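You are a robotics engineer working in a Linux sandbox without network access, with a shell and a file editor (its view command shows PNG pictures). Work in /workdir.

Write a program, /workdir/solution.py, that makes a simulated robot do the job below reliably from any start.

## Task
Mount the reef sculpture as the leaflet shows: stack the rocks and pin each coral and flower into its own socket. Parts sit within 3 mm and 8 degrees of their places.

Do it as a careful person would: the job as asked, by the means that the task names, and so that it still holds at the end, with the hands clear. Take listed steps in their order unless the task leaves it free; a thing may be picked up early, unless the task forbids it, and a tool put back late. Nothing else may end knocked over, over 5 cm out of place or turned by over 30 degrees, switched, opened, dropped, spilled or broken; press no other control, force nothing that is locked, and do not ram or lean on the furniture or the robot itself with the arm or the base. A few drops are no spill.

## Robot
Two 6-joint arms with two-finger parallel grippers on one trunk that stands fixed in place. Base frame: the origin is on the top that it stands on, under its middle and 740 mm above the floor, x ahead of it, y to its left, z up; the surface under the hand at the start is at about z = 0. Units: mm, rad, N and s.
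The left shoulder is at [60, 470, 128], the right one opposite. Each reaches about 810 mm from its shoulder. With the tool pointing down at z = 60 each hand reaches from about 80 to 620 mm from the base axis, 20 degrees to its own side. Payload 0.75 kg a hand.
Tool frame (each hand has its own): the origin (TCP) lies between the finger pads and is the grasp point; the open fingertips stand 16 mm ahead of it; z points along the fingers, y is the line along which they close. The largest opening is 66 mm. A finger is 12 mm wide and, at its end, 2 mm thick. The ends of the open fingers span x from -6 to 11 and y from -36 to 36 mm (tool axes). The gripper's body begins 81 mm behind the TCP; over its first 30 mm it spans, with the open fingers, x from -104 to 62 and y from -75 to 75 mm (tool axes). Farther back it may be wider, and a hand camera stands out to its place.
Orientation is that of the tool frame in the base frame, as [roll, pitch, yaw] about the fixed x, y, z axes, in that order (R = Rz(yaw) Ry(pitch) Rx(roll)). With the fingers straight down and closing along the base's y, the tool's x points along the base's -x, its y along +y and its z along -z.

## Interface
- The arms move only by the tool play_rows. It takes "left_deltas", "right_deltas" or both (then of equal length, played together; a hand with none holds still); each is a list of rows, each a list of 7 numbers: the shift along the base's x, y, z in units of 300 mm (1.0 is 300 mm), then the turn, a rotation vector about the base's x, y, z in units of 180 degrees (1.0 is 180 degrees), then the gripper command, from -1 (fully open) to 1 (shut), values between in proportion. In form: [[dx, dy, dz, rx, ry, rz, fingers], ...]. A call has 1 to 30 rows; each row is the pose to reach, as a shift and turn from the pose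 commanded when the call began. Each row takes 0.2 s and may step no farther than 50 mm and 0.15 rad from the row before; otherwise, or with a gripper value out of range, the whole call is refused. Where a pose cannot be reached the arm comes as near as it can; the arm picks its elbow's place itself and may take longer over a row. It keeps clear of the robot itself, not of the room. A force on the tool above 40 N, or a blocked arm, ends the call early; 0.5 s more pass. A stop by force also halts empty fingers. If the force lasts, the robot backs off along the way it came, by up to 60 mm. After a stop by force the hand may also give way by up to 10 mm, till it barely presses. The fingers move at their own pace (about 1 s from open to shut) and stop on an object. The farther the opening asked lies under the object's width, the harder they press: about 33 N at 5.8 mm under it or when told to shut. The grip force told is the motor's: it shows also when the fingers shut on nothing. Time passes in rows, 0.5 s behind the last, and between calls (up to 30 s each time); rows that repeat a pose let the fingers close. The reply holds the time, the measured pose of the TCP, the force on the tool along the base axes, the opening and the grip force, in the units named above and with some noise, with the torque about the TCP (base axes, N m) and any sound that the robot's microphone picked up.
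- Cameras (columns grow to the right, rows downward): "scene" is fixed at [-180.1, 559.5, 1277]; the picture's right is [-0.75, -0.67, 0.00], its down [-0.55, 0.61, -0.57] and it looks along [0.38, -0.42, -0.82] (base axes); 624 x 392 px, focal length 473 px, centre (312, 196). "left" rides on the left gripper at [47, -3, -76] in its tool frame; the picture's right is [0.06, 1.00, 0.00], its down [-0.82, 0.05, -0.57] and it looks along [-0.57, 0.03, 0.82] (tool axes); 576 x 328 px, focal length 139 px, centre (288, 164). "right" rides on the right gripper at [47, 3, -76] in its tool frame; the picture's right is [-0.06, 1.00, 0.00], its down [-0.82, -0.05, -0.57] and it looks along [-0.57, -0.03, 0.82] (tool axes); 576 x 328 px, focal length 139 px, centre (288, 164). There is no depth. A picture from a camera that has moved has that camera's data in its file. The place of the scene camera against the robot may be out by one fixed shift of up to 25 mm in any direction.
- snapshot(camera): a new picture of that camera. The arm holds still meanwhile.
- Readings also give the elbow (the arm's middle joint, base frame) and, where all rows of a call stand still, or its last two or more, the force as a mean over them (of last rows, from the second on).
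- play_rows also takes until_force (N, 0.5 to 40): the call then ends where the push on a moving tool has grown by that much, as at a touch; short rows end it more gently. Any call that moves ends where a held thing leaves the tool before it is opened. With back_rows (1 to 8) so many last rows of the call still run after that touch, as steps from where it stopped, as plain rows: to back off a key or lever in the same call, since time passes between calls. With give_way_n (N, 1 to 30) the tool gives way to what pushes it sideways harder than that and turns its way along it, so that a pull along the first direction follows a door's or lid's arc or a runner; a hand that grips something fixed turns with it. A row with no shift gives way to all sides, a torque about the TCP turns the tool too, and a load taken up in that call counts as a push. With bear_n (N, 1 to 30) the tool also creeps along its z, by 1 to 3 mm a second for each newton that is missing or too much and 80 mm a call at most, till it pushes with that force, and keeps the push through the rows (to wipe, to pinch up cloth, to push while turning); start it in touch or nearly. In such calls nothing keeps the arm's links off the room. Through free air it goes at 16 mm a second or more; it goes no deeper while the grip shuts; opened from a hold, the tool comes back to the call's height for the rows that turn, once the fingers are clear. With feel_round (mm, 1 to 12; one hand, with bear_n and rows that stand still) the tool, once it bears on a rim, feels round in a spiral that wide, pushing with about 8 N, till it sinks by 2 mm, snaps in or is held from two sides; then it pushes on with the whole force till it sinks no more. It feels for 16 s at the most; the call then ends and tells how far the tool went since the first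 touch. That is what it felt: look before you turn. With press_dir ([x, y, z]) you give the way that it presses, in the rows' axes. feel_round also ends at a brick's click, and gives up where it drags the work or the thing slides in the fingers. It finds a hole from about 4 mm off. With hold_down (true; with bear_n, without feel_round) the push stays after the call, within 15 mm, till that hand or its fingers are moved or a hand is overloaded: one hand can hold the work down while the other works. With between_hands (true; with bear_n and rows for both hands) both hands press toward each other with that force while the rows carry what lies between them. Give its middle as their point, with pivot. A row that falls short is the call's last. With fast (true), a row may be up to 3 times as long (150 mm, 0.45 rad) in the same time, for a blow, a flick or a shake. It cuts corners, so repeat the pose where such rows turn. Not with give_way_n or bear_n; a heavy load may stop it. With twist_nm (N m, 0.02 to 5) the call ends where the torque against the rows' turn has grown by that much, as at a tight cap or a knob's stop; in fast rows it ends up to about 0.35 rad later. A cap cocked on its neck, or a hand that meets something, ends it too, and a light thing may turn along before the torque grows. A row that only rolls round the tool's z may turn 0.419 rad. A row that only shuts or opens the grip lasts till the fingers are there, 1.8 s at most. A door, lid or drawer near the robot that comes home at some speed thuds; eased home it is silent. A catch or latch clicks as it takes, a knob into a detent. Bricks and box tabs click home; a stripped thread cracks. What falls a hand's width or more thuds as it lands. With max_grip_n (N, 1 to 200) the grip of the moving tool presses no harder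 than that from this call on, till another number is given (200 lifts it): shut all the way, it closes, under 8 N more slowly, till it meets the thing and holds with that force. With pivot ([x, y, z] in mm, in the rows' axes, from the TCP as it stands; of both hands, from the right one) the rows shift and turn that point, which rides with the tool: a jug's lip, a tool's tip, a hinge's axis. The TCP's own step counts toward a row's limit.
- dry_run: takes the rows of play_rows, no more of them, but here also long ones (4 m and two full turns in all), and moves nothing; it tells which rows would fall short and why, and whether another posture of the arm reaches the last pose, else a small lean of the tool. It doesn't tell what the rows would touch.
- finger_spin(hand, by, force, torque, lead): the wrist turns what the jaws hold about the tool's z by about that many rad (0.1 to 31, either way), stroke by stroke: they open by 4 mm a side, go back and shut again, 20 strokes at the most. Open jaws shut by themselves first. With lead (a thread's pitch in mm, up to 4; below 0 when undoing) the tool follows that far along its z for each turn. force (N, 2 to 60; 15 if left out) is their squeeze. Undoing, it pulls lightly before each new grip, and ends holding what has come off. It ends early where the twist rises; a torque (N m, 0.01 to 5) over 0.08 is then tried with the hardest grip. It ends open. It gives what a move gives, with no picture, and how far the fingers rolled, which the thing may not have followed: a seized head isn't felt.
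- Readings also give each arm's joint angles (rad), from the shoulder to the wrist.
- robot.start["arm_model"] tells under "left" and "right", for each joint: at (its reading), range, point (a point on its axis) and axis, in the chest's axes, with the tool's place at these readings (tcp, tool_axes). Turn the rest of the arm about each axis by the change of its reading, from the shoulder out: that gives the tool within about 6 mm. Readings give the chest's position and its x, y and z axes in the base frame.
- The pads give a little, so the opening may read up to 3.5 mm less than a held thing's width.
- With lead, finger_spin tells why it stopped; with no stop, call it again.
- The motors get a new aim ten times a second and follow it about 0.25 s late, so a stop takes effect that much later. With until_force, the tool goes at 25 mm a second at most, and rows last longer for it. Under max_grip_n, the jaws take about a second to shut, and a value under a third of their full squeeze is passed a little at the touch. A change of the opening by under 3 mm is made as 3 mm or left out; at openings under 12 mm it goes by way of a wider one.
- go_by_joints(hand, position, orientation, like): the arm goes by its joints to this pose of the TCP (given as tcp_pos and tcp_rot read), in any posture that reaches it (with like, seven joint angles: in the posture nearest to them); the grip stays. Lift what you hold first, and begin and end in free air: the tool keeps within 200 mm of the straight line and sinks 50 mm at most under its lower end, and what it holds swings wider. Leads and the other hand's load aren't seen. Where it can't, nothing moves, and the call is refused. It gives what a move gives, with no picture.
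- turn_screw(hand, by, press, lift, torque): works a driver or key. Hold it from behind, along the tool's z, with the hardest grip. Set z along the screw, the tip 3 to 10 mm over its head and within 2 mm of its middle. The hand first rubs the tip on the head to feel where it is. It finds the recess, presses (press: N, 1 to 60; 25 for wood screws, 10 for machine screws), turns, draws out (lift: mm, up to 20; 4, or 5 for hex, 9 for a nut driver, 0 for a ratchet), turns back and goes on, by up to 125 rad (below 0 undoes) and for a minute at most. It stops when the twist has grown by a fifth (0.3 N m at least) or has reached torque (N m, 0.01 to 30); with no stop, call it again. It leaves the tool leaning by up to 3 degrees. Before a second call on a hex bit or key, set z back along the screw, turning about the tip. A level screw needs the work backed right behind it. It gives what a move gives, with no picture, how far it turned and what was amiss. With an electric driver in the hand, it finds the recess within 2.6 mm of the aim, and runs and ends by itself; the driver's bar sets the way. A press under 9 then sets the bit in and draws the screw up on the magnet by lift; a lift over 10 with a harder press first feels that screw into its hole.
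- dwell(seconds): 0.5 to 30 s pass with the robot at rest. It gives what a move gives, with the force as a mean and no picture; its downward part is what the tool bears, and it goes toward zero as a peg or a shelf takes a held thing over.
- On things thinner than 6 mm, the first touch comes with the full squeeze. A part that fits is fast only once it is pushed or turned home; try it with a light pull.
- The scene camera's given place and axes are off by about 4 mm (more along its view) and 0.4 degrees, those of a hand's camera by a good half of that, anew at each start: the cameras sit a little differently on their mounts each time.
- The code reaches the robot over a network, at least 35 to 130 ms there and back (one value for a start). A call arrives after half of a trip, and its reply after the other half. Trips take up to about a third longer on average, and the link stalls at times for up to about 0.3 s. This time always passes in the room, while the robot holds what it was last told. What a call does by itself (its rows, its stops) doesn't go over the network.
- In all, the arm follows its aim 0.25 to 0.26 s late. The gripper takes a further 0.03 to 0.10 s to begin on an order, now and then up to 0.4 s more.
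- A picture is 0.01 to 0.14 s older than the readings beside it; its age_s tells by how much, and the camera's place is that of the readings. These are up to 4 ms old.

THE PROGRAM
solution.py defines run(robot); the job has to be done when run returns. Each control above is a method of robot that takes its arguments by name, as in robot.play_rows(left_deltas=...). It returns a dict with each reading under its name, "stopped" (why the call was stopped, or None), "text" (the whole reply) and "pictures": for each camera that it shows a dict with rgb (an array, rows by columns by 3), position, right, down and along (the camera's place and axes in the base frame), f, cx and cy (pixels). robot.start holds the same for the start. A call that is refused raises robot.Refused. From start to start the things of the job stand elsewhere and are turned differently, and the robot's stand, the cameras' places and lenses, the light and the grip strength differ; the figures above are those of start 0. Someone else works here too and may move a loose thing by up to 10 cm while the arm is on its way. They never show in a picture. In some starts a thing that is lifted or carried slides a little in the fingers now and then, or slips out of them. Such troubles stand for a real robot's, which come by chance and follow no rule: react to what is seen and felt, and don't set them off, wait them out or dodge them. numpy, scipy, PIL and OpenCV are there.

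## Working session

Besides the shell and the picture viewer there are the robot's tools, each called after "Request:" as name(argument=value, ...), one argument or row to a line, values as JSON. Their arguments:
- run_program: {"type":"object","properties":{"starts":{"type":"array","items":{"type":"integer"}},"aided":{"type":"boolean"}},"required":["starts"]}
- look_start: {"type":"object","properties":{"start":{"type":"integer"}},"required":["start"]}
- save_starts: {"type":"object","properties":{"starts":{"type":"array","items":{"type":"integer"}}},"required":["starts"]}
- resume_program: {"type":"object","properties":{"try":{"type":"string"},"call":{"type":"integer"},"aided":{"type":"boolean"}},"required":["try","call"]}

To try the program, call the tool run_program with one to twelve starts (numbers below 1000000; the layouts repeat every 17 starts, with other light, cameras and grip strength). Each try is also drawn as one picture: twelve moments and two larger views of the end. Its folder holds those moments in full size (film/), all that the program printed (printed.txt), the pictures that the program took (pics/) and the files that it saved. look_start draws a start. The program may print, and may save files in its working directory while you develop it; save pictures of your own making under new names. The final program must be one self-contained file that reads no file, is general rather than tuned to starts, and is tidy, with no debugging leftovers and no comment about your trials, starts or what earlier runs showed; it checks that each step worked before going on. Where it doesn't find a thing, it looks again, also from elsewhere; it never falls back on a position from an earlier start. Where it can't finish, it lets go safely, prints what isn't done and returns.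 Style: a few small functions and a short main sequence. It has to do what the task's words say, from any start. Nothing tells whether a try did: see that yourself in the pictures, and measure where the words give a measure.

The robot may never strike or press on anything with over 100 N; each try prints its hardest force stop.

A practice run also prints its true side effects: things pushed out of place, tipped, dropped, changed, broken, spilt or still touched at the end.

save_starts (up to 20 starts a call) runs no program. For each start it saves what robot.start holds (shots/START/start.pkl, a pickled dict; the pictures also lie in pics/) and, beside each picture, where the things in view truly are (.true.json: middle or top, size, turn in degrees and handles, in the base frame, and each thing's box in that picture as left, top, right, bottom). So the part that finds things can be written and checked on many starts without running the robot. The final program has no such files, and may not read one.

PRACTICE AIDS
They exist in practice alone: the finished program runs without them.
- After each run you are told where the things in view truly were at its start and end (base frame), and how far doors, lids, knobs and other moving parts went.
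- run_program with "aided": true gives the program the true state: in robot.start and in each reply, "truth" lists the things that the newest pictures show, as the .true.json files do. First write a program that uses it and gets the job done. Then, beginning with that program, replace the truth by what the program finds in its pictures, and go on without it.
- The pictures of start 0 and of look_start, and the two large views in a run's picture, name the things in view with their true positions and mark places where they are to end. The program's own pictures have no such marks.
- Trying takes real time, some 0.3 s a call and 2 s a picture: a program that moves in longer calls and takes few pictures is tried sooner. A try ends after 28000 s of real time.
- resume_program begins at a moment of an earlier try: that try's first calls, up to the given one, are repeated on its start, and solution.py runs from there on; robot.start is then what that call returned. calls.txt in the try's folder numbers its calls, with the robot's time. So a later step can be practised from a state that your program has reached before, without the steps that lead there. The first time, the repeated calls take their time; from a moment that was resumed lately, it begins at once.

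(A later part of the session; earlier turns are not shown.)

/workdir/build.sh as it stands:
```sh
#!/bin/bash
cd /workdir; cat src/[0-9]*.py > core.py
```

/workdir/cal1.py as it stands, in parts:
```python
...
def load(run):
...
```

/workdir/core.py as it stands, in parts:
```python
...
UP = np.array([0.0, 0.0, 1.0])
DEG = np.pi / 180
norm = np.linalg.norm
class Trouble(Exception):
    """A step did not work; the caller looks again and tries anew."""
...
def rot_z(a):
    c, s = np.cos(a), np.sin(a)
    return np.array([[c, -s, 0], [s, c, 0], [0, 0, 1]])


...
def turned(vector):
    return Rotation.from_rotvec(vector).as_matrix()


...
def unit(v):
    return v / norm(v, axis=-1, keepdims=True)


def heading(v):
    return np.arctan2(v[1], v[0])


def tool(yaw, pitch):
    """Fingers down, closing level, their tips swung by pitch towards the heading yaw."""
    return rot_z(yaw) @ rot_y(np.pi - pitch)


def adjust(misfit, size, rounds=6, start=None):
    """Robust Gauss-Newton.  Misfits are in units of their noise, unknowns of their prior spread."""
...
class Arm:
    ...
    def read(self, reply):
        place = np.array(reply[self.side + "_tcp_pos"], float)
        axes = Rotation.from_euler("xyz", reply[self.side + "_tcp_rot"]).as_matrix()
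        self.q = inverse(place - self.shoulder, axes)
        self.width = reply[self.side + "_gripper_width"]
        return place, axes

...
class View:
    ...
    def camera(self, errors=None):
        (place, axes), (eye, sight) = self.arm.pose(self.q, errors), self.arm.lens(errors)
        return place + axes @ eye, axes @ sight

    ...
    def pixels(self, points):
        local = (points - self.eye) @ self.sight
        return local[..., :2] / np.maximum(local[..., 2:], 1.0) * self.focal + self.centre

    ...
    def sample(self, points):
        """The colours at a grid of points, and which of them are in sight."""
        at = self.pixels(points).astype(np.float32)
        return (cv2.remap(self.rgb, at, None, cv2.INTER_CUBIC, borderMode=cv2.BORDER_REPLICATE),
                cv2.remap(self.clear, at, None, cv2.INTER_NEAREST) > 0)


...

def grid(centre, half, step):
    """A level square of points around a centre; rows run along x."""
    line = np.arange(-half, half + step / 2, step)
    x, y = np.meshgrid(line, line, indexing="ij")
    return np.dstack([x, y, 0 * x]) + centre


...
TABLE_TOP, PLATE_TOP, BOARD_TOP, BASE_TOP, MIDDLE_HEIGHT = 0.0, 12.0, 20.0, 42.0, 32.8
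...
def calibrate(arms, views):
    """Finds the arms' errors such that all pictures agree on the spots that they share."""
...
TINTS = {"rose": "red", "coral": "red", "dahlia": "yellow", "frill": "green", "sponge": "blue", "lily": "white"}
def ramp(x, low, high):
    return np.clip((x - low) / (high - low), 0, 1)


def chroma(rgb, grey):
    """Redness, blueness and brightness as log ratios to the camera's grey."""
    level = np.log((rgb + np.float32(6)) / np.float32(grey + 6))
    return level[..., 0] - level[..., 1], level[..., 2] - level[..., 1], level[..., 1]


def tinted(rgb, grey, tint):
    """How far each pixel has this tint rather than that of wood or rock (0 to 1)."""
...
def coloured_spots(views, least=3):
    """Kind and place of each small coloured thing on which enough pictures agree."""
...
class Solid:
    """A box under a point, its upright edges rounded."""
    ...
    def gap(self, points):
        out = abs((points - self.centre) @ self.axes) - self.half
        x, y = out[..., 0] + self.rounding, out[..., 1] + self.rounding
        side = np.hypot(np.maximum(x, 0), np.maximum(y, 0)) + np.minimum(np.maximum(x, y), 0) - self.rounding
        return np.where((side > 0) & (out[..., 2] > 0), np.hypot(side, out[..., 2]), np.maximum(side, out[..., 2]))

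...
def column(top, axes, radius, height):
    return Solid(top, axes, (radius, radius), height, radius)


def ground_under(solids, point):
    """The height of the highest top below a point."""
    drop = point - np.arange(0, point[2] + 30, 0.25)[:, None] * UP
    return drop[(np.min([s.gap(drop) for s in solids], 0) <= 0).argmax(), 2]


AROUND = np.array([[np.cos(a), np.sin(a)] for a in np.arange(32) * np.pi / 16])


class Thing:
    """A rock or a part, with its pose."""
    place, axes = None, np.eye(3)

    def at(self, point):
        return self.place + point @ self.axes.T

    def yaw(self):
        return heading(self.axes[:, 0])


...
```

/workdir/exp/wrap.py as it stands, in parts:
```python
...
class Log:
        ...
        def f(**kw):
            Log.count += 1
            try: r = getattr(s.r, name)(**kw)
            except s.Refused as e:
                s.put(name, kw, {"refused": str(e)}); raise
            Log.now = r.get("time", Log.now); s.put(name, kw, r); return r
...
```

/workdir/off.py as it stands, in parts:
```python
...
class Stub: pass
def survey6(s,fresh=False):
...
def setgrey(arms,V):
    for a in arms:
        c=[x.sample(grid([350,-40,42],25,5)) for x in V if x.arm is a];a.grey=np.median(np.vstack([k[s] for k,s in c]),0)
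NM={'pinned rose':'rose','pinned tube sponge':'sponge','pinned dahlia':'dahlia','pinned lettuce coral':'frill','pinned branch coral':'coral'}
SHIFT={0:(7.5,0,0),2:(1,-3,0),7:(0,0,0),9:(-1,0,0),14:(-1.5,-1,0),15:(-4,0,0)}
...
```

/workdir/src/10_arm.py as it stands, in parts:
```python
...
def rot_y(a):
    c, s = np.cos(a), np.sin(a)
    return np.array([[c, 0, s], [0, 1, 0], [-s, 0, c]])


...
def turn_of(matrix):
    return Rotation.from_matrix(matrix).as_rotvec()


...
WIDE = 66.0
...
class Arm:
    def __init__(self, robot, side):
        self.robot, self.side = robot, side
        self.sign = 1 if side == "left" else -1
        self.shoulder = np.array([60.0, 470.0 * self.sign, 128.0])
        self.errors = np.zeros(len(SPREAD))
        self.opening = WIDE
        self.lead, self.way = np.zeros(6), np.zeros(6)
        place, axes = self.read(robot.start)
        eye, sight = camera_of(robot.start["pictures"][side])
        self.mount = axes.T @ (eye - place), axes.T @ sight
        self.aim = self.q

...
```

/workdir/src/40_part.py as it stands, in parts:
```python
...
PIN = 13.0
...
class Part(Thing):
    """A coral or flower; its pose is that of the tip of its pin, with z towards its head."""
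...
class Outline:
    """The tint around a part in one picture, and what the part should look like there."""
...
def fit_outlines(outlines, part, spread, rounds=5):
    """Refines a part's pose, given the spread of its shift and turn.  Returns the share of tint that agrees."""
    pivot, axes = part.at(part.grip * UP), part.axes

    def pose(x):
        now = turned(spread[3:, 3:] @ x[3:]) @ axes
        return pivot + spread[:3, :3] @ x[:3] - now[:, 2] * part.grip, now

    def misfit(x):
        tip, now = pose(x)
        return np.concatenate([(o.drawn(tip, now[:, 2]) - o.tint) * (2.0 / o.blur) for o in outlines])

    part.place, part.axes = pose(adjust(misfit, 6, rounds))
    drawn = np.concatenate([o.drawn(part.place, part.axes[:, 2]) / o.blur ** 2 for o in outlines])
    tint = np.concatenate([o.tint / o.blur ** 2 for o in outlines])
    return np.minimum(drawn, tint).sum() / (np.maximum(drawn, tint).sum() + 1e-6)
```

View /workdir/v/a.png

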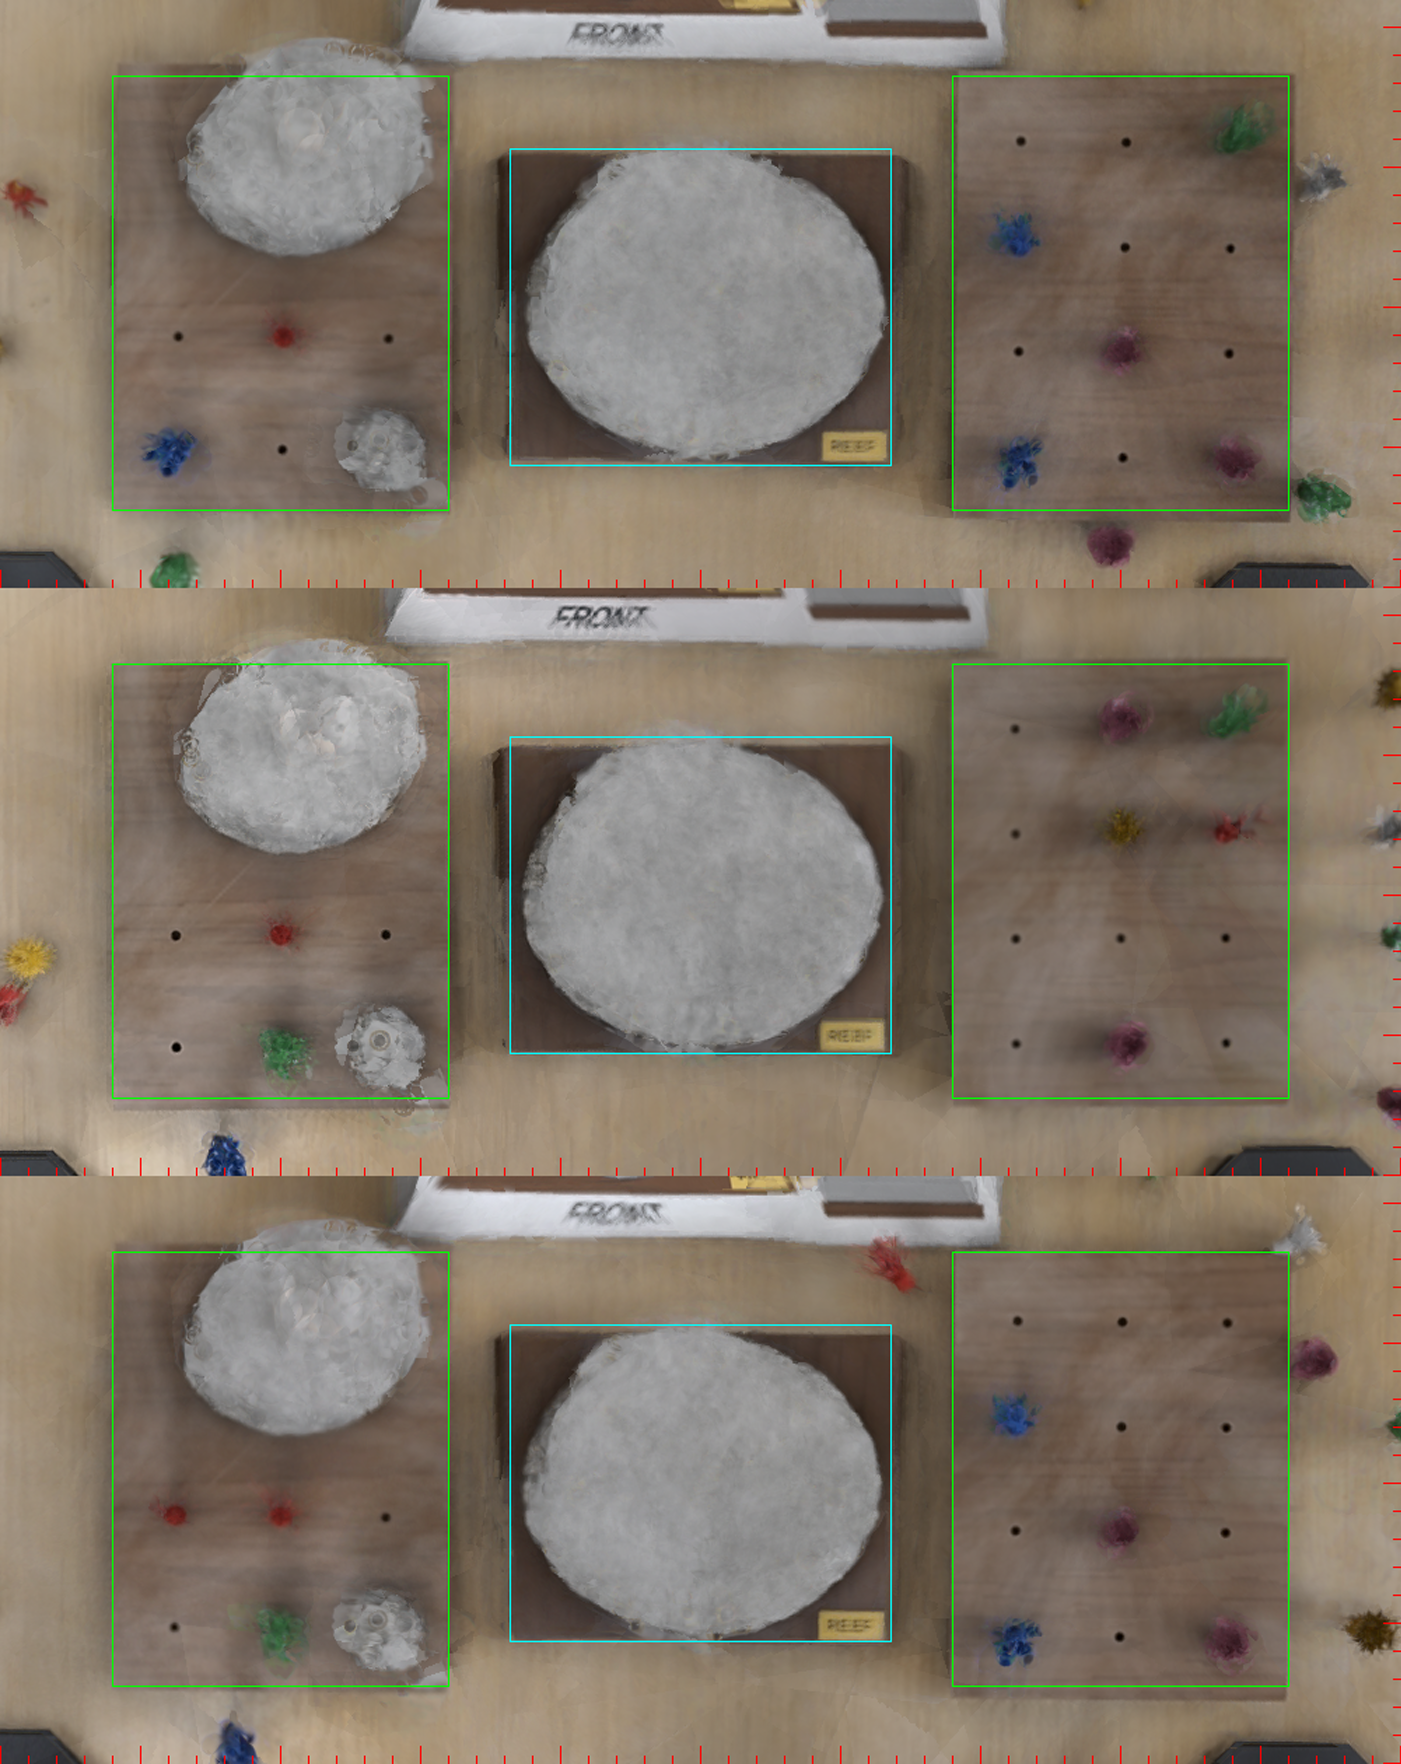

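```bash
cd /workdir; export OMP_NUM_THREADS=1 OPENBLAS_NUM_THREADS=1; python3 - <<'E'
import re
p='src/20_view.py';s=open(p).read()
s=s.replace('''def grid(centre, half, step):
    """A level square of points around a centre; rows run along x."""
    line = np.arange(-half, half + step / 2, step)
    x, y = np.meshgrid(line, line, indexing="ij")
    return np.dstack([x, y, 0 * x]) + centre
''','''def grid(centre, half, step):
    """A level rectangle of points around a centre; rows run along x."""
    x, y = np.meshgrid(*(np.arange(-h, h + step / 2, step) for h in half * np.ones(2)), indexing="ij")
    return np.dstack([x, y, 0 * x]) + centre
''')
open(p,'w').write(s)
E
cat > src/35_rock.py <<'E'
# ---------------------------------------------------------------- finding rocks by their socket rings

def mirrored(*corners):
    return np.array(sorted({(x * a, y * b, 0.0) for x, y in corners for a in (1, -1) for b in (1, -1)}))


class Rock(Thing):
    """Its pose is that of the middle of its top."""
    turns = [0.0]

    def holds(self):
        return [self.hold(yaw * DEG, pitch * DEG) for yaw in range(0, 360, 15) for pitch in (10, 20, 30, 38)]

    def solids(self):
        return [Solid(self.place, self.axes, self.half, self.height, min(self.half))]

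    def middle(self):
        return self.place


class Base(Rock):
    name, half, height = "base", (104, 126), BASE_TOP - PLATE_TOP
    sockets = mirrored((0, 111), (52.9, 90), (85.6, 34.3))
    label = np.array([-99, -110, -height])

    def solids(self):
        return super().solids() + [Solid(self.at(-self.height * UP), self.axes, (113, 137), PLATE_TOP),
                                   Solid(self.at(12 * UP), self.axes, (6, 40), 12, 6)]


class MiddleRock(Rock):
    """Gripped by the dowel on its top; sits on the two pins of the base."""
    name, half, height, width, grip, entry = "middle rock", (62, 78), MIDDLE_HEIGHT, 22, 13.5, 12.0
    sockets = mirrored((0, 64.1), (43.8, 35.8))

    def solids(self):
        return super().solids() + [column(self.at(18 * UP), self.axes, 11, 18)]


class PeakRock(Rock):
    name, half, height, width, grip, entry = "peak rock", (27, 27), 37.0, 54, -13.0, 18.0
    sockets = np.zeros((1, 3))


def in_range(view, plane, reach):
    """The slices of a level grid that lie within this reach of a camera."""
    return tuple(slice(*np.searchsorted(line, [at - reach, at + reach]))
                 for line, at in ((plane[:, 0, 0], view.eye[0]), (plane[0, :, 1], view.eye[1])))


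def ring_likeness(views, plane):
    """How much each point of a level grid looks like the middle of a dark-centred ring."""
    step = norm(plane[1, 0] - plane[0, 0])
    x, y, _ = grid(0, step * round(9 / step), step).T
    radius = np.hypot(x, y)
    inner = ramp(radius, 6.4, 5.6) + 1.5 * ramp(radius, 3.4, 2.6)
    around = [ramp(radius, 6.6, 7.2) * ramp(radius, 9.0, 8.4) * side for side in
              (x >= abs(y), -x >= abs(y), y >= abs(x), -y >= abs(x))]
    total, weights = np.zeros(plane.shape[:2]), np.zeros(plane.shape[:2])
    for view in views:
        near = in_range(view, plane, 240)
        distance = norm(plane[near] - view.eye, axis=2)
        weight = ramp((view.eye[2] - plane[0, 0, 2]) / distance, 0.35, 0.7) * ramp(distance, 330, 130)
        if weight.any():
            colours, seen = view.sample(plane[near])
            blue = np.log(colours[..., 2] + np.float32(25))
            middle, *rim = (cv2.filter2D(blue, -1, k / k.sum()) for k in (inner, *around))
            weight *= cv2.erode(seen.astype(np.uint8), np.ones(radius.shape))
            total[near] += weight * np.clip(np.min(rim, 0) - middle, -0.1, 0.8)
            weights[near] += weight
    return total / (weights + 0.02)


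def ring_near(views, guess, reach=4.0):
    """The middle of the ring near this point, or None."""
    plane = grid(guess, reach + 9, 0.5)
    score = ring_likeness(views, plane)[18:-18, 18:-18]
    i, j = np.unravel_index(score.argmax(), score.shape)
    if score[i, j] < 0.12 or min(i, j) == 0 or max(i, j) == len(score) - 1:
        return None
    weight = np.maximum(score - 0.7 * score[i, j], 0)
    return np.tensordot(weight, plane[18:-18, 18:-18], 2) / weight.sum()


def overhead(views, plane, measure):
    """The mean of a measure of colour at each point of a level grid, over the pictures from above it."""
    total, count = np.zeros(plane.shape[:2]), np.zeros(plane.shape[:2])
    for view in views:
        reach = 1.5 * (view.eye[2] - plane[0, 0, 2])
        near = in_range(view, plane, reach)
        if plane[near].size:
            colours, seen = view.sample(plane[near])
            seen &= norm(plane[near][..., :2] - view.eye[:2], axis=2) < reach
            total[near] += seen * measure(colours, view.arm.grey)
            count[near] += seen
    return total / np.maximum(count, 1)


def best_layout(score, plane, marks, yaws, signs=None):
    """Mean score, place and axes where this layout of marks lies best on a map."""
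    step = norm(plane[1, 0] - plane[0, 0])
    signs = np.ones(len(marks)) if signs is None else signs
    rim = int(norm(marks, axis=1).max() / step) + 2
    score = np.pad(np.float32(score), rim)
    best = (-1.0, None, None)
    for yaw in yaws:
        steps = np.rint(marks @ rot_z(yaw).T / step).astype(int)
        mean = sum(score[rim + i:i - rim, rim + j:j - rim] * float(s) for (i, j, _), s in zip(steps, signs)) / len(steps)
        i, j = np.unravel_index(mean.argmax(), mean.shape)
        if mean[i, j] > best[0]:
            best = mean[i, j], plane[i, j], rot_z(yaw)
    return best


def fit_rings(views, rock, spread, reach=4.0):
    """Refines a rock's pose, given the spread of its shift and turn.  Returns how many rings agree."""
    seen = [(k, view.eye, ring_near([view], rock.at(s), reach)) for view in views for k, s in enumerate(rock.sockets)]
    seen = [(k, eye, unit(ring - eye)) for k, eye, ring in seen if ring is not None]
    if not seen:
        return 0
    which, eyes, rays = map(np.array, zip(*seen))

    def pose(x):
        shift, turn = (spread @ x).reshape(2, 3)
        return rock.place + shift, turned(turn) @ rock.axes

    def misfit(x):
        place, axes = pose(x)
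        return np.cross(place + rock.sockets[which] @ axes.T - eyes, rays).ravel()

    x = adjust(lambda x: misfit(x) / 0.3, 6, start=adjust(lambda x: misfit(x) / 2, 6, 3))
    agreeing = len(set(which[norm(misfit(x).reshape(-1, 3), axis=1) < 1.2]))
    rock.place, rock.axes = pose(x)
    return agreeing


def table_map(height, step):
    return grid([360, 0, height], (400, 620), step)


def find_rock(views, rock, floors, spots=(), others=()):
    """Searches the table for a rock on one of these floors.  A part that stands in a socket counts as its ring."""
    found = []
    for floor in floors:
        plane = table_map(floor + rock.height, 1.0)
        score = np.clip(ring_likeness(views, plane), 0, 0.3)
        if spots or rock.sockets.size == 3:
            stone = overhead(views, plane, lambda rgb, grey: tinted(rgb, grey, "white"))
            score *= ramp(cv2.blur(stone, (33, 33)), 0.2, 0.6)
        for _, place, _ in spots:
            if 5 < place[2] - plane[0, 0, 2] < 30:
                score = np.maximum(score, 0.2 * ramp(norm(plane[..., :2] - place[:2], axis=2), 9, 0))
        for solid in others:
            score[solid.gap(plane * [1, 1, 0] + solid.centre * UP) < 0] = 0
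        yaws = np.arange(-90, 90, 1.0) * DEG if len(rock.sockets) > 1 else [0.0]
        found.append(best_layout(cv2.GaussianBlur(score, (0, 0), 0.7), plane, rock.sockets, yaws))
    score, place, axes = max(found, key=lambda f: f[0])
    note(rock.name, [round(float(f[0]), 2) for f in found], place, heading(axes[:, 0]) / DEG)  #D
    if score < 0.08:
        raise Trouble(f"the {rock.name} is not in sight")
    rock.place, rock.axes = place, axes
    fit_rings(views, rock, np.diag([2, 2, 1, 0.004, 0.004, 0.02]))


E
python3 - <<'E'
p='src/32_solid.py';s=open(p).read()
s=s.replace('''    place, axes = None, np.eye(3)
''','''    place, axes, mounted = None, np.eye(3), False
''')
s=s.rstrip()+'''

    def hold(self, yaw, pitch):
        """Its pose in the tool frame when it is gripped from this side."""
        axes = tool(yaw, pitch).T
        return PAD - axes[:, 2] * self.grip, axes


def within(frame, pose):
    """A pose as seen from a frame."""
    return (pose[0] - frame[0]) @ frame[1], frame[1].T @ pose[1]


def beyond(frame, pose):
    """Undoes within."""
    return frame[0] + frame[1] @ pose[0], frame[1] @ pose[1]


def holder(pose, hold):
    """The tool's pose that puts a held thing at this pose."""
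    axes = pose[1] @ hold[1].T
    return pose[0] - axes @ hold[0], axes


'''
s=s.replace('''class Thing:''','''PAD = np.array([1.0, 0.0, 7.0])    # where the fingers take hold, in the tool frame


class Thing:''').replace('''np.arange(32) * np.pi / 16])


PAD''','''np.arange(32) * np.pi / 16])
PAD''').replace('''    def yaw(self):
        return heading(self.axes[:, 0])
''','''    @property
    def pose(self):
        return self.place, self.axes

    @pose.setter
    def pose(self, pose):
        self.place, self.axes = pose
''')
open(p,'w').write(s)
E
cat > src/45_leaflet.py <<'E'
# ---------------------------------------------------------------- the boards and the leaflet

BOARD_HALF = np.array([159.0, 120.0])


def find_boards(views):
    """The two boards that hold the kit: rectangles darker and redder than the table."""
    def board_tint(rgb, grey):
        red, blue, light = chroma(rgb, grey)
        return np.clip(0.75 * red + 0.66 * blue - 0.1 * light, -0.06, 0.14)

    plane = table_map(BOARD_TOP, 2.0)
    score = cv2.blur(overhead(views, plane, board_tint), (3, 3))
    edge = np.array([(s, t) for t in np.linspace(-0.9, 0.9, 13) for s in (-1, 1)])
    edge = np.vstack([edge, edge[:, ::-1]])
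    marks = np.vstack([np.c_[edge * BOARD_HALF + np.trunc(edge) * out, 0 * edge[:, 0]] for out in (-4, -12, 4, 12)])
    boards = []
    for _ in range(2):
        contrast, place, axes = best_layout(score, plane, marks, np.arange(-6, 6.1, 0.5) * DEG,
                                            np.repeat([1, 1, -1, -1], len(edge)))
        note("board", contrast, place, heading(axes[:, 0]) / DEG)  #D
        if contrast < 0.008:
            raise Trouble("a board is not in sight")
        boards.append(Solid(place, axes, BOARD_HALF, BOARD_TOP))
        score[boards[-1].gap(plane) < 0] = np.median(score)
    return boards


def disc_kind(rgb, grey):
    """The kind of part that a disc of the leaflet stands for."""
    red, blue, _ = (np.median(c) for c in chroma(rgb, grey))
    if np.hypot(red, blue) < 0.12:
        return "lily"
    hues = {"rose": 25, "coral": -5, "dahlia": -78, "frill": -145, "sponge": 135}
    return max(hues, key=lambda kind: np.cos(hues[kind] * DEG - np.arctan2(blue, red)))


def read_leaflet(views, spots, marks):
    """The room that the leaflet takes up, and the kind of part that its plan shows at each of these marks."""
    discs = np.array([place for kind, place, _ in spots if place[2] > 70 and kind != "lily"])
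    if len(discs) < 8:
        raise Trouble("the leaflet is not in sight")
    centre = np.median(discs, 0)
    x, y, z = (discs - centre).T
    shift, skew, lean = adjust(lambda p: (x - 30 * p[0] - p[1] * y - p[2] * z) / 3, 3, 10)
    normal = unit(np.array([-1, skew, lean]))
    left = unit(np.cross(normal, UP))
    axes = np.column_stack([np.cross(left, normal), left, normal])
    sheet = grid(0, (170, 280), 2.0) @ axes.T + centre + [30 * shift, 0, 0]
    pictures = [(view, *view.sample(sheet)) for view in views if unit(view.eye - centre) @ normal > 0.6]
    colourful = sum(seen * ramp(np.hypot(*chroma(rgb, view.arm.grey)[:2]), 0.1, 0.3) for view, rgb, seen in pictures)
    colourful = cv2.blur(colourful / np.maximum(sum(seen for _, _, seen in pictures), 1), (9, 9))
    signs = np.where(marks.any(1), 1, -1)
    between = (marks[:, None] + marks)[np.triu(abs(norm(marks[:, None] - marks, axis=2) - 66) < 8)] / 2
    _, centre, _ = best_layout(colourful, sheet, np.vstack([marks, between]), [0.0], np.r_[signs, [-1] * len(between)])
    kinds = []
    for mark in marks:
        disc = (np.c_[AROUND, 0 * AROUND[:, 0]][None] * 13 + mark) @ axes.T + centre
        shown = sorted(((norm(v.eye - disc[0, 0]), v, *v.sample(disc)) for v, _, _ in pictures), key=lambda s: s[0])
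        votes = [disc_kind(rgb, view.arm.grey) for _, view, rgb, seen in shown if seen.all()][:5]
        if not votes:
            raise Trouble("a part of the leaflet is not in sight")
        kinds.append(max(votes, key=votes.count))
        note(mark[:2], votes) if len(set(votes)) > 1 else None  #D
    note("leaflet", centre, normal, "".join(k[0] for k in kinds))  #D
    middle = centre - 70 * left
    return [Solid(middle + 3 * axes[:, 0] + 2 * normal, axes, (155, 214), 120)], kinds


E
./build.sh; cat >> off.py <<'E'
import core
def note(*a): print(*[round(float(x),2) if isinstance(x,(float,np.floating)) else x for x in a])
core.note=note
E
cat > t2.py <<'E'
from off import *
for s in (0,2,7,9,14,15):
    arms,V,T=survey6(s);t=time.time();print('==',s,[t['centre'] for t in T if t['name']=='reef base'],SHIFT[s])
    b,m,p=Base(),MiddleRock(),PeakRock()
    find_rock(V,b,[PLATE_TOP]);setgrey(arms,V)
    find_rock(V,m,[BOARD_TOP,0],others=b.solids()[:1]);find_rock(V,p,[BOARD_TOP,0],others=b.solids()[:1]+m.solids()[:1]);t1=time.time()
    find_boards(V);t2=time.time()
    sp=coloured_spots(V);read_leaflet(V,sp,np.vstack([r.sockets for r in (b,m,p)]));print(t1-t,t2-t1,time.time()-t2)
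E
time python3 t2.py
```

```text
== 0 [[350.0, -40.0, 27.0]] (7.5, 0, 0)
base [0.3] [358. -42.  42.] -1.0
middle rock [0.3, 0.07] [456.  247.   52.8] 6.0
peak rock [0.3, 0.2] [255. 184.  57.] 0.0
board 0.03 [ 366. -344.   20.] -0.5
board 0.03 [ 366. -344.   20.] -0.5
leaflet [615.34  17.3  122.67] [-0.86  0.01  0.5 ] rcsfddcsfrfrrscdl
20.444971323013306 1.907106637954712 1.4802091121673584
== 2 [[350.0, -40.0, 27.0]] (1, -3, 0)
base [0.3] [349. -46.  42.] -1.0
middle rock [0.3, 0.07] [449.  243.   52.8] 5.0
peak rock [0.3, 0.18] [248. 181.  57.] 0.0
board 0.03 [ 352. -346.   20.] -1.5
board 0.03 [ 352. -346.   20.] -1.5
leaflet [606.33  10.94 122.04] [-0.86  0.02  0.5 ] rcsfddcsfrfrrscdl
23.424824953079224 2.352949857711792 1.5402741432189941
== 7 [[350.0, -40.0, 27.0]] (0, 0, 0)
base [0.3] [348. -40.  42.] 0.0
middle rock [0.3, 0.07] [442.  250.   52.8] 6.0
peak rock [0.3, 0.19] [242. 184.  57.] 0.0
board 0.02 [ 360. -338.   20.] 0.0
board 0.02 [ 360. -338.   20.] 0.0
leaflet [611.3   28.89 122.06] [-0.86  0.    0.5 ] rcsfddcsfrfrrscdl
18.74467444419861 1.766049861907959 1.364522933959961
== 9 [[350.0, -40.0, 27.0]] (-1, 0, 0)
base [0.29] [347. -40.  42.] -1.0
middle rock [0.29, 0.07] [445.  249.   52.8] 6.0
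peak rock [0.3, 0.21] [245. 186.  57.] 0.0
board 0.03 [ 354. -340.   20.] 0.0
board 0.03 [ 354. -340.   20.] 0.0
leaflet [604.08  19.02 122.11] [-0.87  0.01  0.5 ] rcsfddcsfrfrrscdl
18.400587797164917 1.8003931045532227 1.3570845127105713
== 14 [[350.0, -40.0, 27.0]] (-1.5, -1, 0)
base [0.29] [349. -44.  42.] 0.0
middle rock [0.3, 0.08] [447.  246.   52.8] 6.0
peak rock [0.3, 0.21] [246. 182.  57.] 0.0
board 0.02 [ 358. -342.   20.] 0.0
board 0.02 [ 358. -342.   20.] 0.0
leaflet [611.13   7.91 122.1 ] [-0.87  0.01  0.5 ] rcsfddcsfrfrrscdl
18.078128814697266 1.7707130908966064 1.357905626296997
== 15 [[350.0, -40.0, 27.0]] (-4, 0, 0)
base [0.3] [346. -43.  42.] 0.0
middle rock [0.3, 0.07] [443.  246.   52.8] 6.0
peak rock [0.3, 0.2] [242. 183.  57.] 0.0
board 0.03 [ 354. -342.   20.] 0.0
board 0.03 [ 354. -342.   20.] 0.0
leaflet [602.17  17.06 122.28] [-0.87  0.01  0.5 ] rcsfddcsfrfrrscdl
19.194472551345825 1.7024383544921875 1.308844804763794
real	2m18.927s
user	2m22.788s
sys	0m3.341s
```

```bash
cd /workdir; export OMP_NUM_THREADS=1 OPENBLAS_NUM_THREADS=1; python3 - <<'E'
p='src/45_leaflet.py';s=open(p).read()
s=s.replace("gap(plane) < 0]","gap(plane - UP) < 0]").replace("(155, 214), 120)","(155, 214), 170)")
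open(p,'w').write(s)
p='src/35_rock.py';s=open(p).read()
s=s[:s.index('def find_rock(')]+'''def find_rock(views, rock, floors, spots=(), others=()):
    """Searches the table for a rock on one of these floors.  A part that stands in a socket counts as its ring."""
    found = []
    for floor in floors:
        plane = table_map(floor + rock.height, 1.0)
        score = cv2.dilate(np.clip(ring_likeness(views, plane), 0, 0.3), np.ones((3, 3)))[::2, ::2]
        plane = plane[::2, ::2]
        if len(rock.sockets) == 1:
            stone = overhead(views, plane, lambda rgb, grey: tinted(rgb, grey, "white"))
            score *= ramp(cv2.blur(stone, (17, 17)), 0.2, 0.6)
        for _, place, _ in spots:
            if 5 < place[2] - plane[0, 0, 2] < 30:
                score = np.maximum(score, 0.25 * ramp(norm(plane[..., :2] - place[:2], axis=2), 10, 0))
        for solid in others:
            score[solid.gap(plane * [1, 1, 0] + solid.centre * UP) < 0] = 0
        yaws = np.arange(-90, 90, 1.0) * DEG if len(rock.sockets) > 1 else [0.0]
        found.append(best_layout(cv2.GaussianBlur(score, (0, 0), 0.6), plane, rock.sockets, yaws))
        if found[-1][0] > 0.26:
            break
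    score, place, axes = max(found, key=lambda f: f[0])
    if score < 0.12:
        raise Trouble(f"the {rock.name} is not in sight")
    rock.pose = place, axes
    fit_rings(views, rock, np.diag([2, 2, 1, 0.004, 0.004, 0.02]))
    note(rock.name, [round(float(f[0]), 2) for f in found], rock.place, turn_of(rock.axes) / DEG)  #D


'''
open(p,'w').write(s)
p='src/40_part.py';s=open(p).read()
s=s[:s.index('HEADS = ')]+'''HEADS = {"rose": (2, 22, 8, 27, 15.3, 32.6, 12.2), "dahlia": (2.2, 22, 8, 26, 13, 33.6, 8.5),
         "coral": (5, 22.5, 6, 31.3, 11, 39.4, 7), "frill": (1.6, 22, 8, 32.4, 15, 36, 11),
         "sponge": (3, 22, 8, 34.3, 14.3, 46.8, 9), "lily": (5, 22, 7.6, 29.5, 11, 36.4, 13.3)}
'''+s[s.index('PATCH = '):]
s=s.replace('''    def solids(self):
        return [column(self.at(self.height''','''    def holds(self):
        return [self.hold(0, pitch * DEG) for pitch in (30, 36, 42, 50, 60, 70, 80, 90, 100, 140, 150)]

    def solids(self):
        return [column(self.at(self.height''')
s+='''def outlines_of(views, part, fixed, rocks, parts):
    """The part's outlines in those of the pictures that have it in plain sight, nearest first."""
    found = []
    for view in sorted(views, key=lambda v: norm(v.eye - part.middle())):
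        sight_line = np.linspace(part.at(19 * UP), view.eye, 40)[1:]
        if view.sample(grid(part.middle(), 8, 4))[1].all() and all(s.gap(sight_line).min() > 0 for s in fixed):
            hiding = [o.solids()[0] for o in parts if o is not part and norm(o.place - part.place) < 150 and
                      (TINTS[o.name] == TINTS[part.name] or norm(o.middle() - view.eye) < norm(part.middle() - view.eye))]
            outline = Outline(view, part, hiding + (rocks if part.name == "lily" else []))
            found += [outline] if outline.tint.size > 300 else []
        if len(found) == 5 or (len(found) >= 3 and found[-1].range > 260):
            break
    return found


def resting_poses(part, middle, ground):
    """The ways in which a part can rest with its middle about here."""
    ways = [(0.0, 0.0, ground - PIN)] * int(ground > 5) + [(0.0, 0.0, ground), (0.0, np.pi, ground + part.height)]
    for yaw in np.arange(0, 360, 30) * DEG:
        ways += [(yaw, part.rest_tilt * DEG, ground + 2.5), (yaw, np.pi / 2, ground + part.width / 2)]
    for yaw, tilt, height in ways:
        axes = rot_z(yaw) @ rot_y(tilt)
        tip = middle - axes[:, 2] * (part.height + 17) / 2
        if abs(tip[2] - height) < 12:
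            yield np.r_[tip[:2], height], axes


def at_rest(part, shift):
    """The spread of a resting part's pose; one that lies may also turn on the table."""
    return np.diag([shift, shift, 0.5, 0.005, 0.005, 0.25 if abs(part.axes[2, 2]) < 0.9 else 0])


def identify(outlines, part, ground):
    """Finds how a part rests, from a rough idea of its middle.  Returns the share of tint that agrees."""
    def tried(pose, rounds, spread=None):
        part.pose = pose
        return fit_outlines(outlines, part, at_rest(part, 5) if spread is None else spread, rounds), part.pose

    def best(trials, count):
        return sorted(trials, key=lambda t: -t[0])[:count]

    rough = best([tried(pose, 0) for pose in list(resting_poses(part, part.middle(), ground))], 6)
    if not rough or not outlines:
        return 0.0
    trials = best([tried(pose, 4) for _, pose in rough], 6)
    note("   ", part.name, [(round(a, 2), round(np.arccos(p[1][2, 2]) / DEG)) for a, p in trials[:4]]) if outlines[0].range < 170 else 0  #D
    agreement, part.pose = trials[0]
    return agreement


'''
s=s.replace('''    drawn = np.concatenate([o.drawn''','''    drawn = np.concatenate([o.drawn''')
open(p,'w').write(s)
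E
cat > src/50_scene.py <<'E'
# ---------------------------------------------------------------- what is where

# Places to look from: x, distance from the middle, z, and the tool's yaw towards the middle and pitch.
LOOKOUTS = [(400, 470, 230, 0, 0), (470, 430, 220, -10, 28), (420, 400, 210, -70, 15), (300, 420, 200, 60, -15),
            (270, 330, 190, 130, 0), (230, 260, 190, 40, -25), (330, 270, 170, -20, 5), (420, 250, 180, 85, 0),
            (430, 230, 200, 20, 30), (340, 120, 170, 70, 20), (300, 60, 170, 10, 12), (280, 0, 190, 20, 40),
            (380, 40, 180, 100, 15), (250, 130, 150, 50, 0), (380, 150, 170, 110, 35), (400, 330, 170, -45, 35)]


class Seat:
    """Where a thing of one kind belongs on a rock."""

    def __init__(self, name, rock, point):
        self.name, self.rock, self.point, self.thing = name, rock, point, None

    @property
    def pose(self):
        return self.rock.at(self.point), self.rock.axes


class Scene:
    def __init__(self, robot):
        self.arms = [Arm(robot, side) for side in ("left", "right")]
        self.rocks = self.base, self.middle, self.peak = Base(), MiddleRock(), PeakRock()
        self.seats = [Seat(top.name, below, top.height * UP) for below, top in zip(self.rocks, self.rocks[1:])]
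        self.parts, self.boards, self.leaflet = [], [], []
        self.furniture = [Solid([340, 0, TABLE_TOP], np.eye(3), (900, 900), 200), column(1300 * UP, np.eye(3), 60, 1300)]
        for arm in self.arms:
            self.furniture += [column(np.r_[arm.shoulder[:2], z], np.eye(3), r, z) for r, z in ((108, 22), (72, 170))]

    def things(self):
        held = [arm.held for arm in self.arms]
        return [t for t in [*self.rocks, *self.parts] if t.place is not None and t not in held]

    def solids(self, *without):
        return self.furniture + self.boards + self.leaflet + [s for t in self.things() if t not in without for s in t.solids()]

    def outlines(self, views, part):
        rocks = [t.solids()[0] for t in self.things() if isinstance(t, Rock)]
        parts = [t for t in self.things() if isinstance(t, Part)]
        return outlines_of(views, part, self.boards + self.leaflet + rocks, rocks, parts)

    def identify(self, views, part):
        ground = ground_under(self.solids(*self.parts), part.middle())
        return identify(self.outlines(views, part), part, ground)

    def move_with(self, rock, before):
        """What is mounted on a rock follows it from the pose that it had."""
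        for seat in self.seats:
            if seat.rock is rock and seat.thing:
                was = seat.thing.pose
                seat.thing.pose = beyond(rock.pose, within(before, was))
                self.move_with(seat.thing, was)

    def learn_kit(self, views):
        """Finds what stays as it is: the arms' errors, the cameras' colours, the boards and the plan."""
        calibrate(self.arms, views)
        find_rock(views, self.base, [PLATE_TOP])
        for arm in self.arms:
            samples = [v.sample(grid(self.base.place, 25, 5)) for v in views if v.arm is arm]
            arm.grey = np.median(np.vstack([rgb[seen] for rgb, seen in samples]), 0)
        self.boards = find_boards(views)
        sockets = [(rock, socket) for rock in self.rocks for socket in rock.sockets]
        self.leaflet, kinds = read_leaflet(views, coloured_spots(views), np.array([s for _, s in sockets]))
        self.seats[2:] = [Seat(kind, rock, socket - PIN * UP) for kind, (rock, socket) in zip(kinds, sockets)]

    def locate_rocks(self, views, spots):
        before = self.base.pose
        find_rock(views, self.base, [PLATE_TOP], spots)
        gold = [overhead(views, grid(self.base.at(self.base.label * [s, s, 1]), 9, 3),
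                         lambda rgb, grey: tinted(rgb, grey, "yellow")).mean() for s in (1, -1)]
        note("label", gold)  #D
        if gold[1] > gold[0]:
            self.base.axes = self.base.axes @ rot_z(np.pi)
        self.move_with(self.base, before)
        for k, seat in enumerate(self.seats[:2], 1):
            if not seat.thing and all(arm.held is not self.rocks[k] for arm in self.arms):
                others = [t.solids()[0] for t in self.rocks[:k] if t in self.things()]
                find_rock(views, self.rocks[k], [BOARD_TOP, TABLE_TOP], others=others)

    def locate_parts(self, views, spots):
        self.parts = [t for t in self.parts if t.mounted or t not in self.things()]
        fixed, found = self.solids(*self.parts), []
        for kind, place, votes in sorted(spots, key=lambda s: -s[2]):
            height = place[2] - ground_under(fixed, place + 10 * UP)
            if (3 < height < 45 and all(s.gap(place) > 6 for s in self.leaflet + self.furniture[1:])
                    and all(norm(t.middle() - place) > 20 for t in self.things() if isinstance(t, Part))):
                found.append(Part(kind, place - Part(kind, np.zeros(3), np.eye(3)).middle(), np.eye(3)))
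                self.parts.append(found[-1])
        agreement = {part: self.identify(views, part) for part in found}
        for part in sorted(found, key=agreement.get):
            wanted = sum(seat.name == part.name for seat in self.seats)
            note(part.name, part.place, round(np.arccos(part.axes[2, 2]) / DEG), round(heading(part.axes[:, 2]) / DEG), agreement[part])  #D
            if agreement[part] < 0.2 or sum(t.name == part.name for t in self.parts) > wanted:
                note("   dropped")  #D
                self.parts.remove(part)

    def locate(self, views):
        if not self.leaflet:
            self.learn_kit(views)
        spots = coloured_spots(views)
        self.locate_rocks(views, spots)
        self.locate_parts(views, spots)


E
python3 - <<'E'
p='src/10_arm.py';s=open(p).read()
s=s.replace('''        self.opening = WIDE
''','''        self.opening = WIDE
        self.held = self.hold = None    # the thing in its fingers, and its pose in the tool frame
''')
open(p,'w').write(s)
E
./build.sh; cat >> off.py <<'E'
def scene6(s):
    arms,V,T=survey6(s);r=Stub();r.start=pickle.load(open(f'runs/006_start{s}/log.pkl','rb'))[0][1]
    S=Scene(r);S.arms=arms;core.calibrate=lambda a,v:0;S.locate(V);return S,V,T
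E
cat > t2.py <<'E'
from off import *
for s in (0,2,7,9,14,15):
    t=time.time();print('==',s);S,V,T=scene6(s);print(time.time()-t,len(S.parts))
    for t in T:
        if t['name'] in NM:
            c=np.array(t['centre'])+SHIFT[s];p=min(S.parts,key=lambda p:norm(p.at(p.height/2*UP)-c));tilt=np.arccos(p.axes[2,2])/DEG
            e=p.at(p.height/2*UP)-c
            if abs(tilt-t['tilt'])>10 or norm(e)>6 or t['tilt'] or p.name!=NM[t['name']]: print('  >>',t['name'],t['centre'],t['tilt'],p.name,e,round(tilt))
    S.robot=None
    for a in S.arms: a.robot=None
    pickle.dump(S,open(f'v/scene{s}.pkl','wb'))
E
time python3 t2.py > v/t2.txt; grep -v '^[a-z]* \[.* 0 [-0-9]* 0\.[5-9]' v/t2.txt | grep -v '^  *[a-z]* \[('
```

```text
== 0
base [0.29] [358.01 -42.35  42.01] [-0.07  0.04 -0.51]
board 0.03 [ 366. -344.   20.] -0.5
board 0.02 [370. 260.  20.] -1.0
leaflet [615.31  17.3  122.66] [-0.86  0.01  0.5 ] rcsfddcsfrfrrscdl
base [0.29] [358.01 -42.35  42.01] [-0.07  0.04 -0.51]
label [np.float64(0.24482594873530053), np.float64(0.0)]
middle rock [0.29] [455.8  247.14  52.94] [-0.2   0.13  5.55]
peak rock [0.3] [254.98 183.77  56.97] [0. 0. 0.]
lily [ 444.32 -481.71   -0.17] 0 33 0.47
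coral [437.14 447.82  40.26] 180 73 0.51
dahlia [329.44 501.78  15.63] 90 -90 0.65
18.827314615249634 16
  >> pinned dahlia [316.0, 485.0, 16.0] 90 dahlia [ 5.79 -2.22 -0.37] 90
  >> pinned branch coral [661.0, -406.0, 20.0] 0 coral [-3.31 -6.96  0.21] 0
  >> pinned rose [185.0, -333.0, 17.0] 0 sponge [58.13 66.13 15.07] 0
  >> pinned branch coral [427.0, 451.0, 20.0] 180 coral [ 2.64 -3.16 -0.24] 180
== 2
base [0.3] [348.68 -46.02  42.08] [-0.05  0.03 -1.06]
board 0.03 [ 354. -346.   20.] -1.5
board 0.02 [366. 254.  20.] 0.0
leaflet [606.27  10.86 121.99] [-0.86  0.02  0.5 ] rcsfddcsfrfrrscdl
base [0.3] [348.68 -46.02  42.08] [-0.05  0.03 -1.06]
label [np.float64(0.28087093539378866), np.float64(0.0)]
middle rock [0.29] [448.93 242.45  52.89] [-0.03  0.03  5.07]
peak rock [0.3] [247.72 180.95  56.78] [0. 0. 0.]
coral [ 316.03 -520.19   -0.32] 0 157 0.48
coral [406.39 375.25   2.27] 66 95 0.63
dahlia [ 387.64 -347.05   57.42] 180 -59 0.74
rose [ 508.19 -542.91   15.86] 90 -29 0.75
20.38553476333618 17
  >> pinned rose [264.0, -552.0, 17.0] 0 rose [-11.48  -1.91  -0.63] 0
  >> pinned dahlia [395.0, -340.0, 26.0] 0 dahlia [-8.36 -4.05 12.42] 180
  >> pinned branch coral [305.0, 472.0, 20.0] 0 coral [ 7.95 -2.86  0.04] 0
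  >> pinned lettuce coral [470.0, -415.0, 27.0] 0 frill [-10.27  -5.26  -0.68] 0
  >> pinned rose [536.0, -542.0, 17.0] 0 rose [-14.    -6.25  -1.13] 90
  >> pinned tube sponge [585.0, -369.0, 25.0] 0 sponge [-8.52 -7.53 -0.42] 0
  >> pinned dahlia [215.0, 436.0, 19.0] 0 dahlia [ 6.49 -0.21 -0.52] 0
  >> pinned branch coral [328.0, -515.0, 20.0] 0 coral [-12.98  -2.19   0.18] 0
  >> pinned lettuce coral [201.0, -512.0, 20.0] 0 frill [-10.58  -0.61  -0.32] 0
  >> pinned rose [440.0, -548.0, 17.0] 0 rose [-12.15  -4.86  -0.54] 0
  >> pinned branch coral [398.0, 400.0, 10.0] 66 coral [ 5.82 -3.09  0.62] 66
== 7
base [0.3] [347.85 -39.97  42.03] [-0.01 -0.03  0.27]
board 0.02 [ 360. -338.   20.] 0.0
board 0.02 [356. 262.  20.] 0.0
leaflet [611.28  28.91 122.05] [-0.86  0.    0.5 ] rcsfddcsfrfrrscdl
base [0.3] [347.85 -39.97  42.03] [-0.01 -0.03  0.27]
label [np.float64(0.2899117060333), np.float64(0.0)]
middle rock [0.3] [441.44 250.47  53.01] [0.06 0.03 6.31]
peak rock [0.3] [241.79 184.62  56.97] [0. 0. 0.]
lily [278.89 304.46  57.38] 180 124 0.31
   dropped
dahlia [ 521.77 -533.22   15.92] 90 -167 0.54
coral [291.21 449.42   2.14] 66 147 0.63
dahlia [304.93 443.03  37.35] 180 117 0.7
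rose [ 598.43 -316.93   15.98] 90 17 0.75
19.689932823181152 17
  >> pinned rose [616.0, -312.0, 17.0] 0 rose [-1.33  0.11 -1.01] 90
  >> pinned dahlia [309.0, 444.0, 19.0] 180 dahlia [-4.07 -0.96 -0.65] 180
  >> pinned branch coral [280.0, 460.0, 10.0] 66 coral [-4.53 -0.44  0.48] 66
== 9
base [0.29] [347.25 -40.22  41.99] [-0.07  0.11 -0.55]
board 0.03 [ 354. -340.   20.] 0.0
board 0.02 [360. 260.  20.] 0.0
leaflet [604.07  19.04 122.1 ] [-0.87  0.01  0.5 ] rcsfddcsfrfrrscdl
base [0.29] [347.25 -40.22  41.99] [-0.07  0.11 -0.55]
label [np.float64(0.3093807034413799), np.float64(0.0)]
middle rock [0.28] [445.07 248.97  52.95] [-0.08  0.08  5.53]
peak rock [0.3] [244.49 185.89  57.01] [0. 0. 0.]
lily [ 515.69 -447.81    2.38] 54 -68 0.6
dahlia [258.35 492.19  37.73] 180 -122 0.68
17.616506576538086 17
  >> pinned dahlia [252.0, 493.0, 12.0] 58 dahlia [ 7.35 -0.81  6.73] 180
  >> pinned lettuce coral [397.0, -545.0, 20.0] 0 frill [-7.1  -0.42 -0.58] 0
  >> pinned dahlia [252.0, -516.0, 19.0] 0 dahlia [-6.69  0.1  -0.36] 0
== 14
base [0.29] [349.27 -43.39  42.06] [-0.03  0.06 -0.47]
board 0.02 [ 358. -342.   20.] 0.0
board 0.02 [362. 260.  20.] -1.0
leaflet [611.16   7.91 122.11] [-0.87  0.01  0.5 ] rcsfddcsfrfrrscdl
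base [0.29] [349.27 -43.39  42.06] [-0.03  0.06 -0.47]
label [np.float64(0.33285576782080245), np.float64(0.0)]
middle rock [0.29] [446.64 245.83  52.84] [-0.07  0.15  5.56]
peak rock [0.3] [245.97 182.52  57.09] [0. 0. 0.]
coral [ 480.47 -573.7     2.3 ] 66 118 0.45
coral [226.9  376.88  15.7 ] 90 101 0.67
dahlia [ 412.2  -347.72   21.4 ] 58 170 0.7
sponge [ 567.45 -432.93    2.54] 68 150 0.71
19.02698516845703 16
  >> pinned rose [170.0, -392.0, 17.0] 180 rose [73.85 50.49  6.5 ] 0
  >> pinned dahlia [395.0, -340.0, 26.0] 0 dahlia [ 2.84 -3.9   5.48] 58
  >> pinned branch coral [219.0, 400.0, 10.0] 66 coral [ 5.41 -2.01  5.7 ] 90
  >> pinned tube sponge [540.0, -408.0, 11.0] 68 sponge [  8.89 -12.31   0.91] 68
  >> pinned branch coral [469.0, -540.0, 20.0] 0 coral [  4.05 -16.24  -9.34] 66
  >> pinned branch coral [426.0, 519.0, 20.0] 0 coral [ 4.83 -4.62  0.19] 0
== 15
base [0.29] [345.77 -42.96  41.9 ] [-0.02  0.01 -0.41]
board 0.03 [ 354. -342.   20.] 0.0
board 0.02 [358. 258.  20.] 0.0
leaflet [602.2   17.01 122.15] [-0.87  0.01  0.5 ] rcsfddcsfrfrrscdl
base [0.29] [345.77 -42.96  41.9 ] [-0.02  0.01 -0.41]
label [np.float64(0.27283872368983825), np.float64(0.0)]
middle rock [0.29] [442.74 246.27  53.02] [-0.09  0.12  5.61]
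peak rock [0.3] [242.23 182.71  56.97] [0. 0. 0.]
coral [ 301.23 -528.75    2.35] 66 -156 0.62
rose [ 323.67 -524.41   33.45] 180 93 0.68
18.41506314277649 17
  >> pinned rose [331.0, -522.0, 17.0] 180 rose [-3.33 -2.4  -0.55] 180
  >> pinned branch coral [292.0, -534.0, 10.0] 66 coral [-3.92 -2.27  0.7 ] 66
real	1m54.376s
user	1m56.914s
sys	0m1.704s
```

```bash
cd /workdir; export OMP_NUM_THREADS=1 OPENBLAS_NUM_THREADS=1; cat > t3.py <<'E'
from off import *
ims=[]
for s,c in ((0,[192,-335,26]),(14,[168,-392,10])):
    arms,V,T=survey6(s);S=pickle.load(open(f'v/scene{s}.pkl','rb'))
    for a,b in zip(arms,S.arms): a.grey=b.grey
    print([(k,p.round(),n) for k,p,n in coloured_spots(V,2) if norm(p-c)<60])
    print([(k,p.round(),n) for k,p,n in coloured_spots(V) if norm(p-c)<60],ground_under(S.solids(*S.parts),np.array(c)+10*UP))
    W=sorted([v for v in V if v.sample(grid(np.array(c,float),5,5))[1].all()],key=lambda v:norm(v.eye-c))[:6]
    for v in W:
        x,y=v.pixels(np.array(c,float));f=lambda im:cv2.getRectSubPix(np.float32(im),(60,60),(x,y))
        ims+=[f(v.rgb),f(np.dstack([tinted(v.rgb,v.arm.grey,'red'),v.clear*.3,v.clear*0])*255)]
sheet(ims,12,scale=2.5)
E
python3 t3.py
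```

```text
[]
[] 0.0
[('rose', array([ 164., -395.,    3.]), 3)]
[('rose', array([ 164., -395.,    3.]), 3)] 0.0
```

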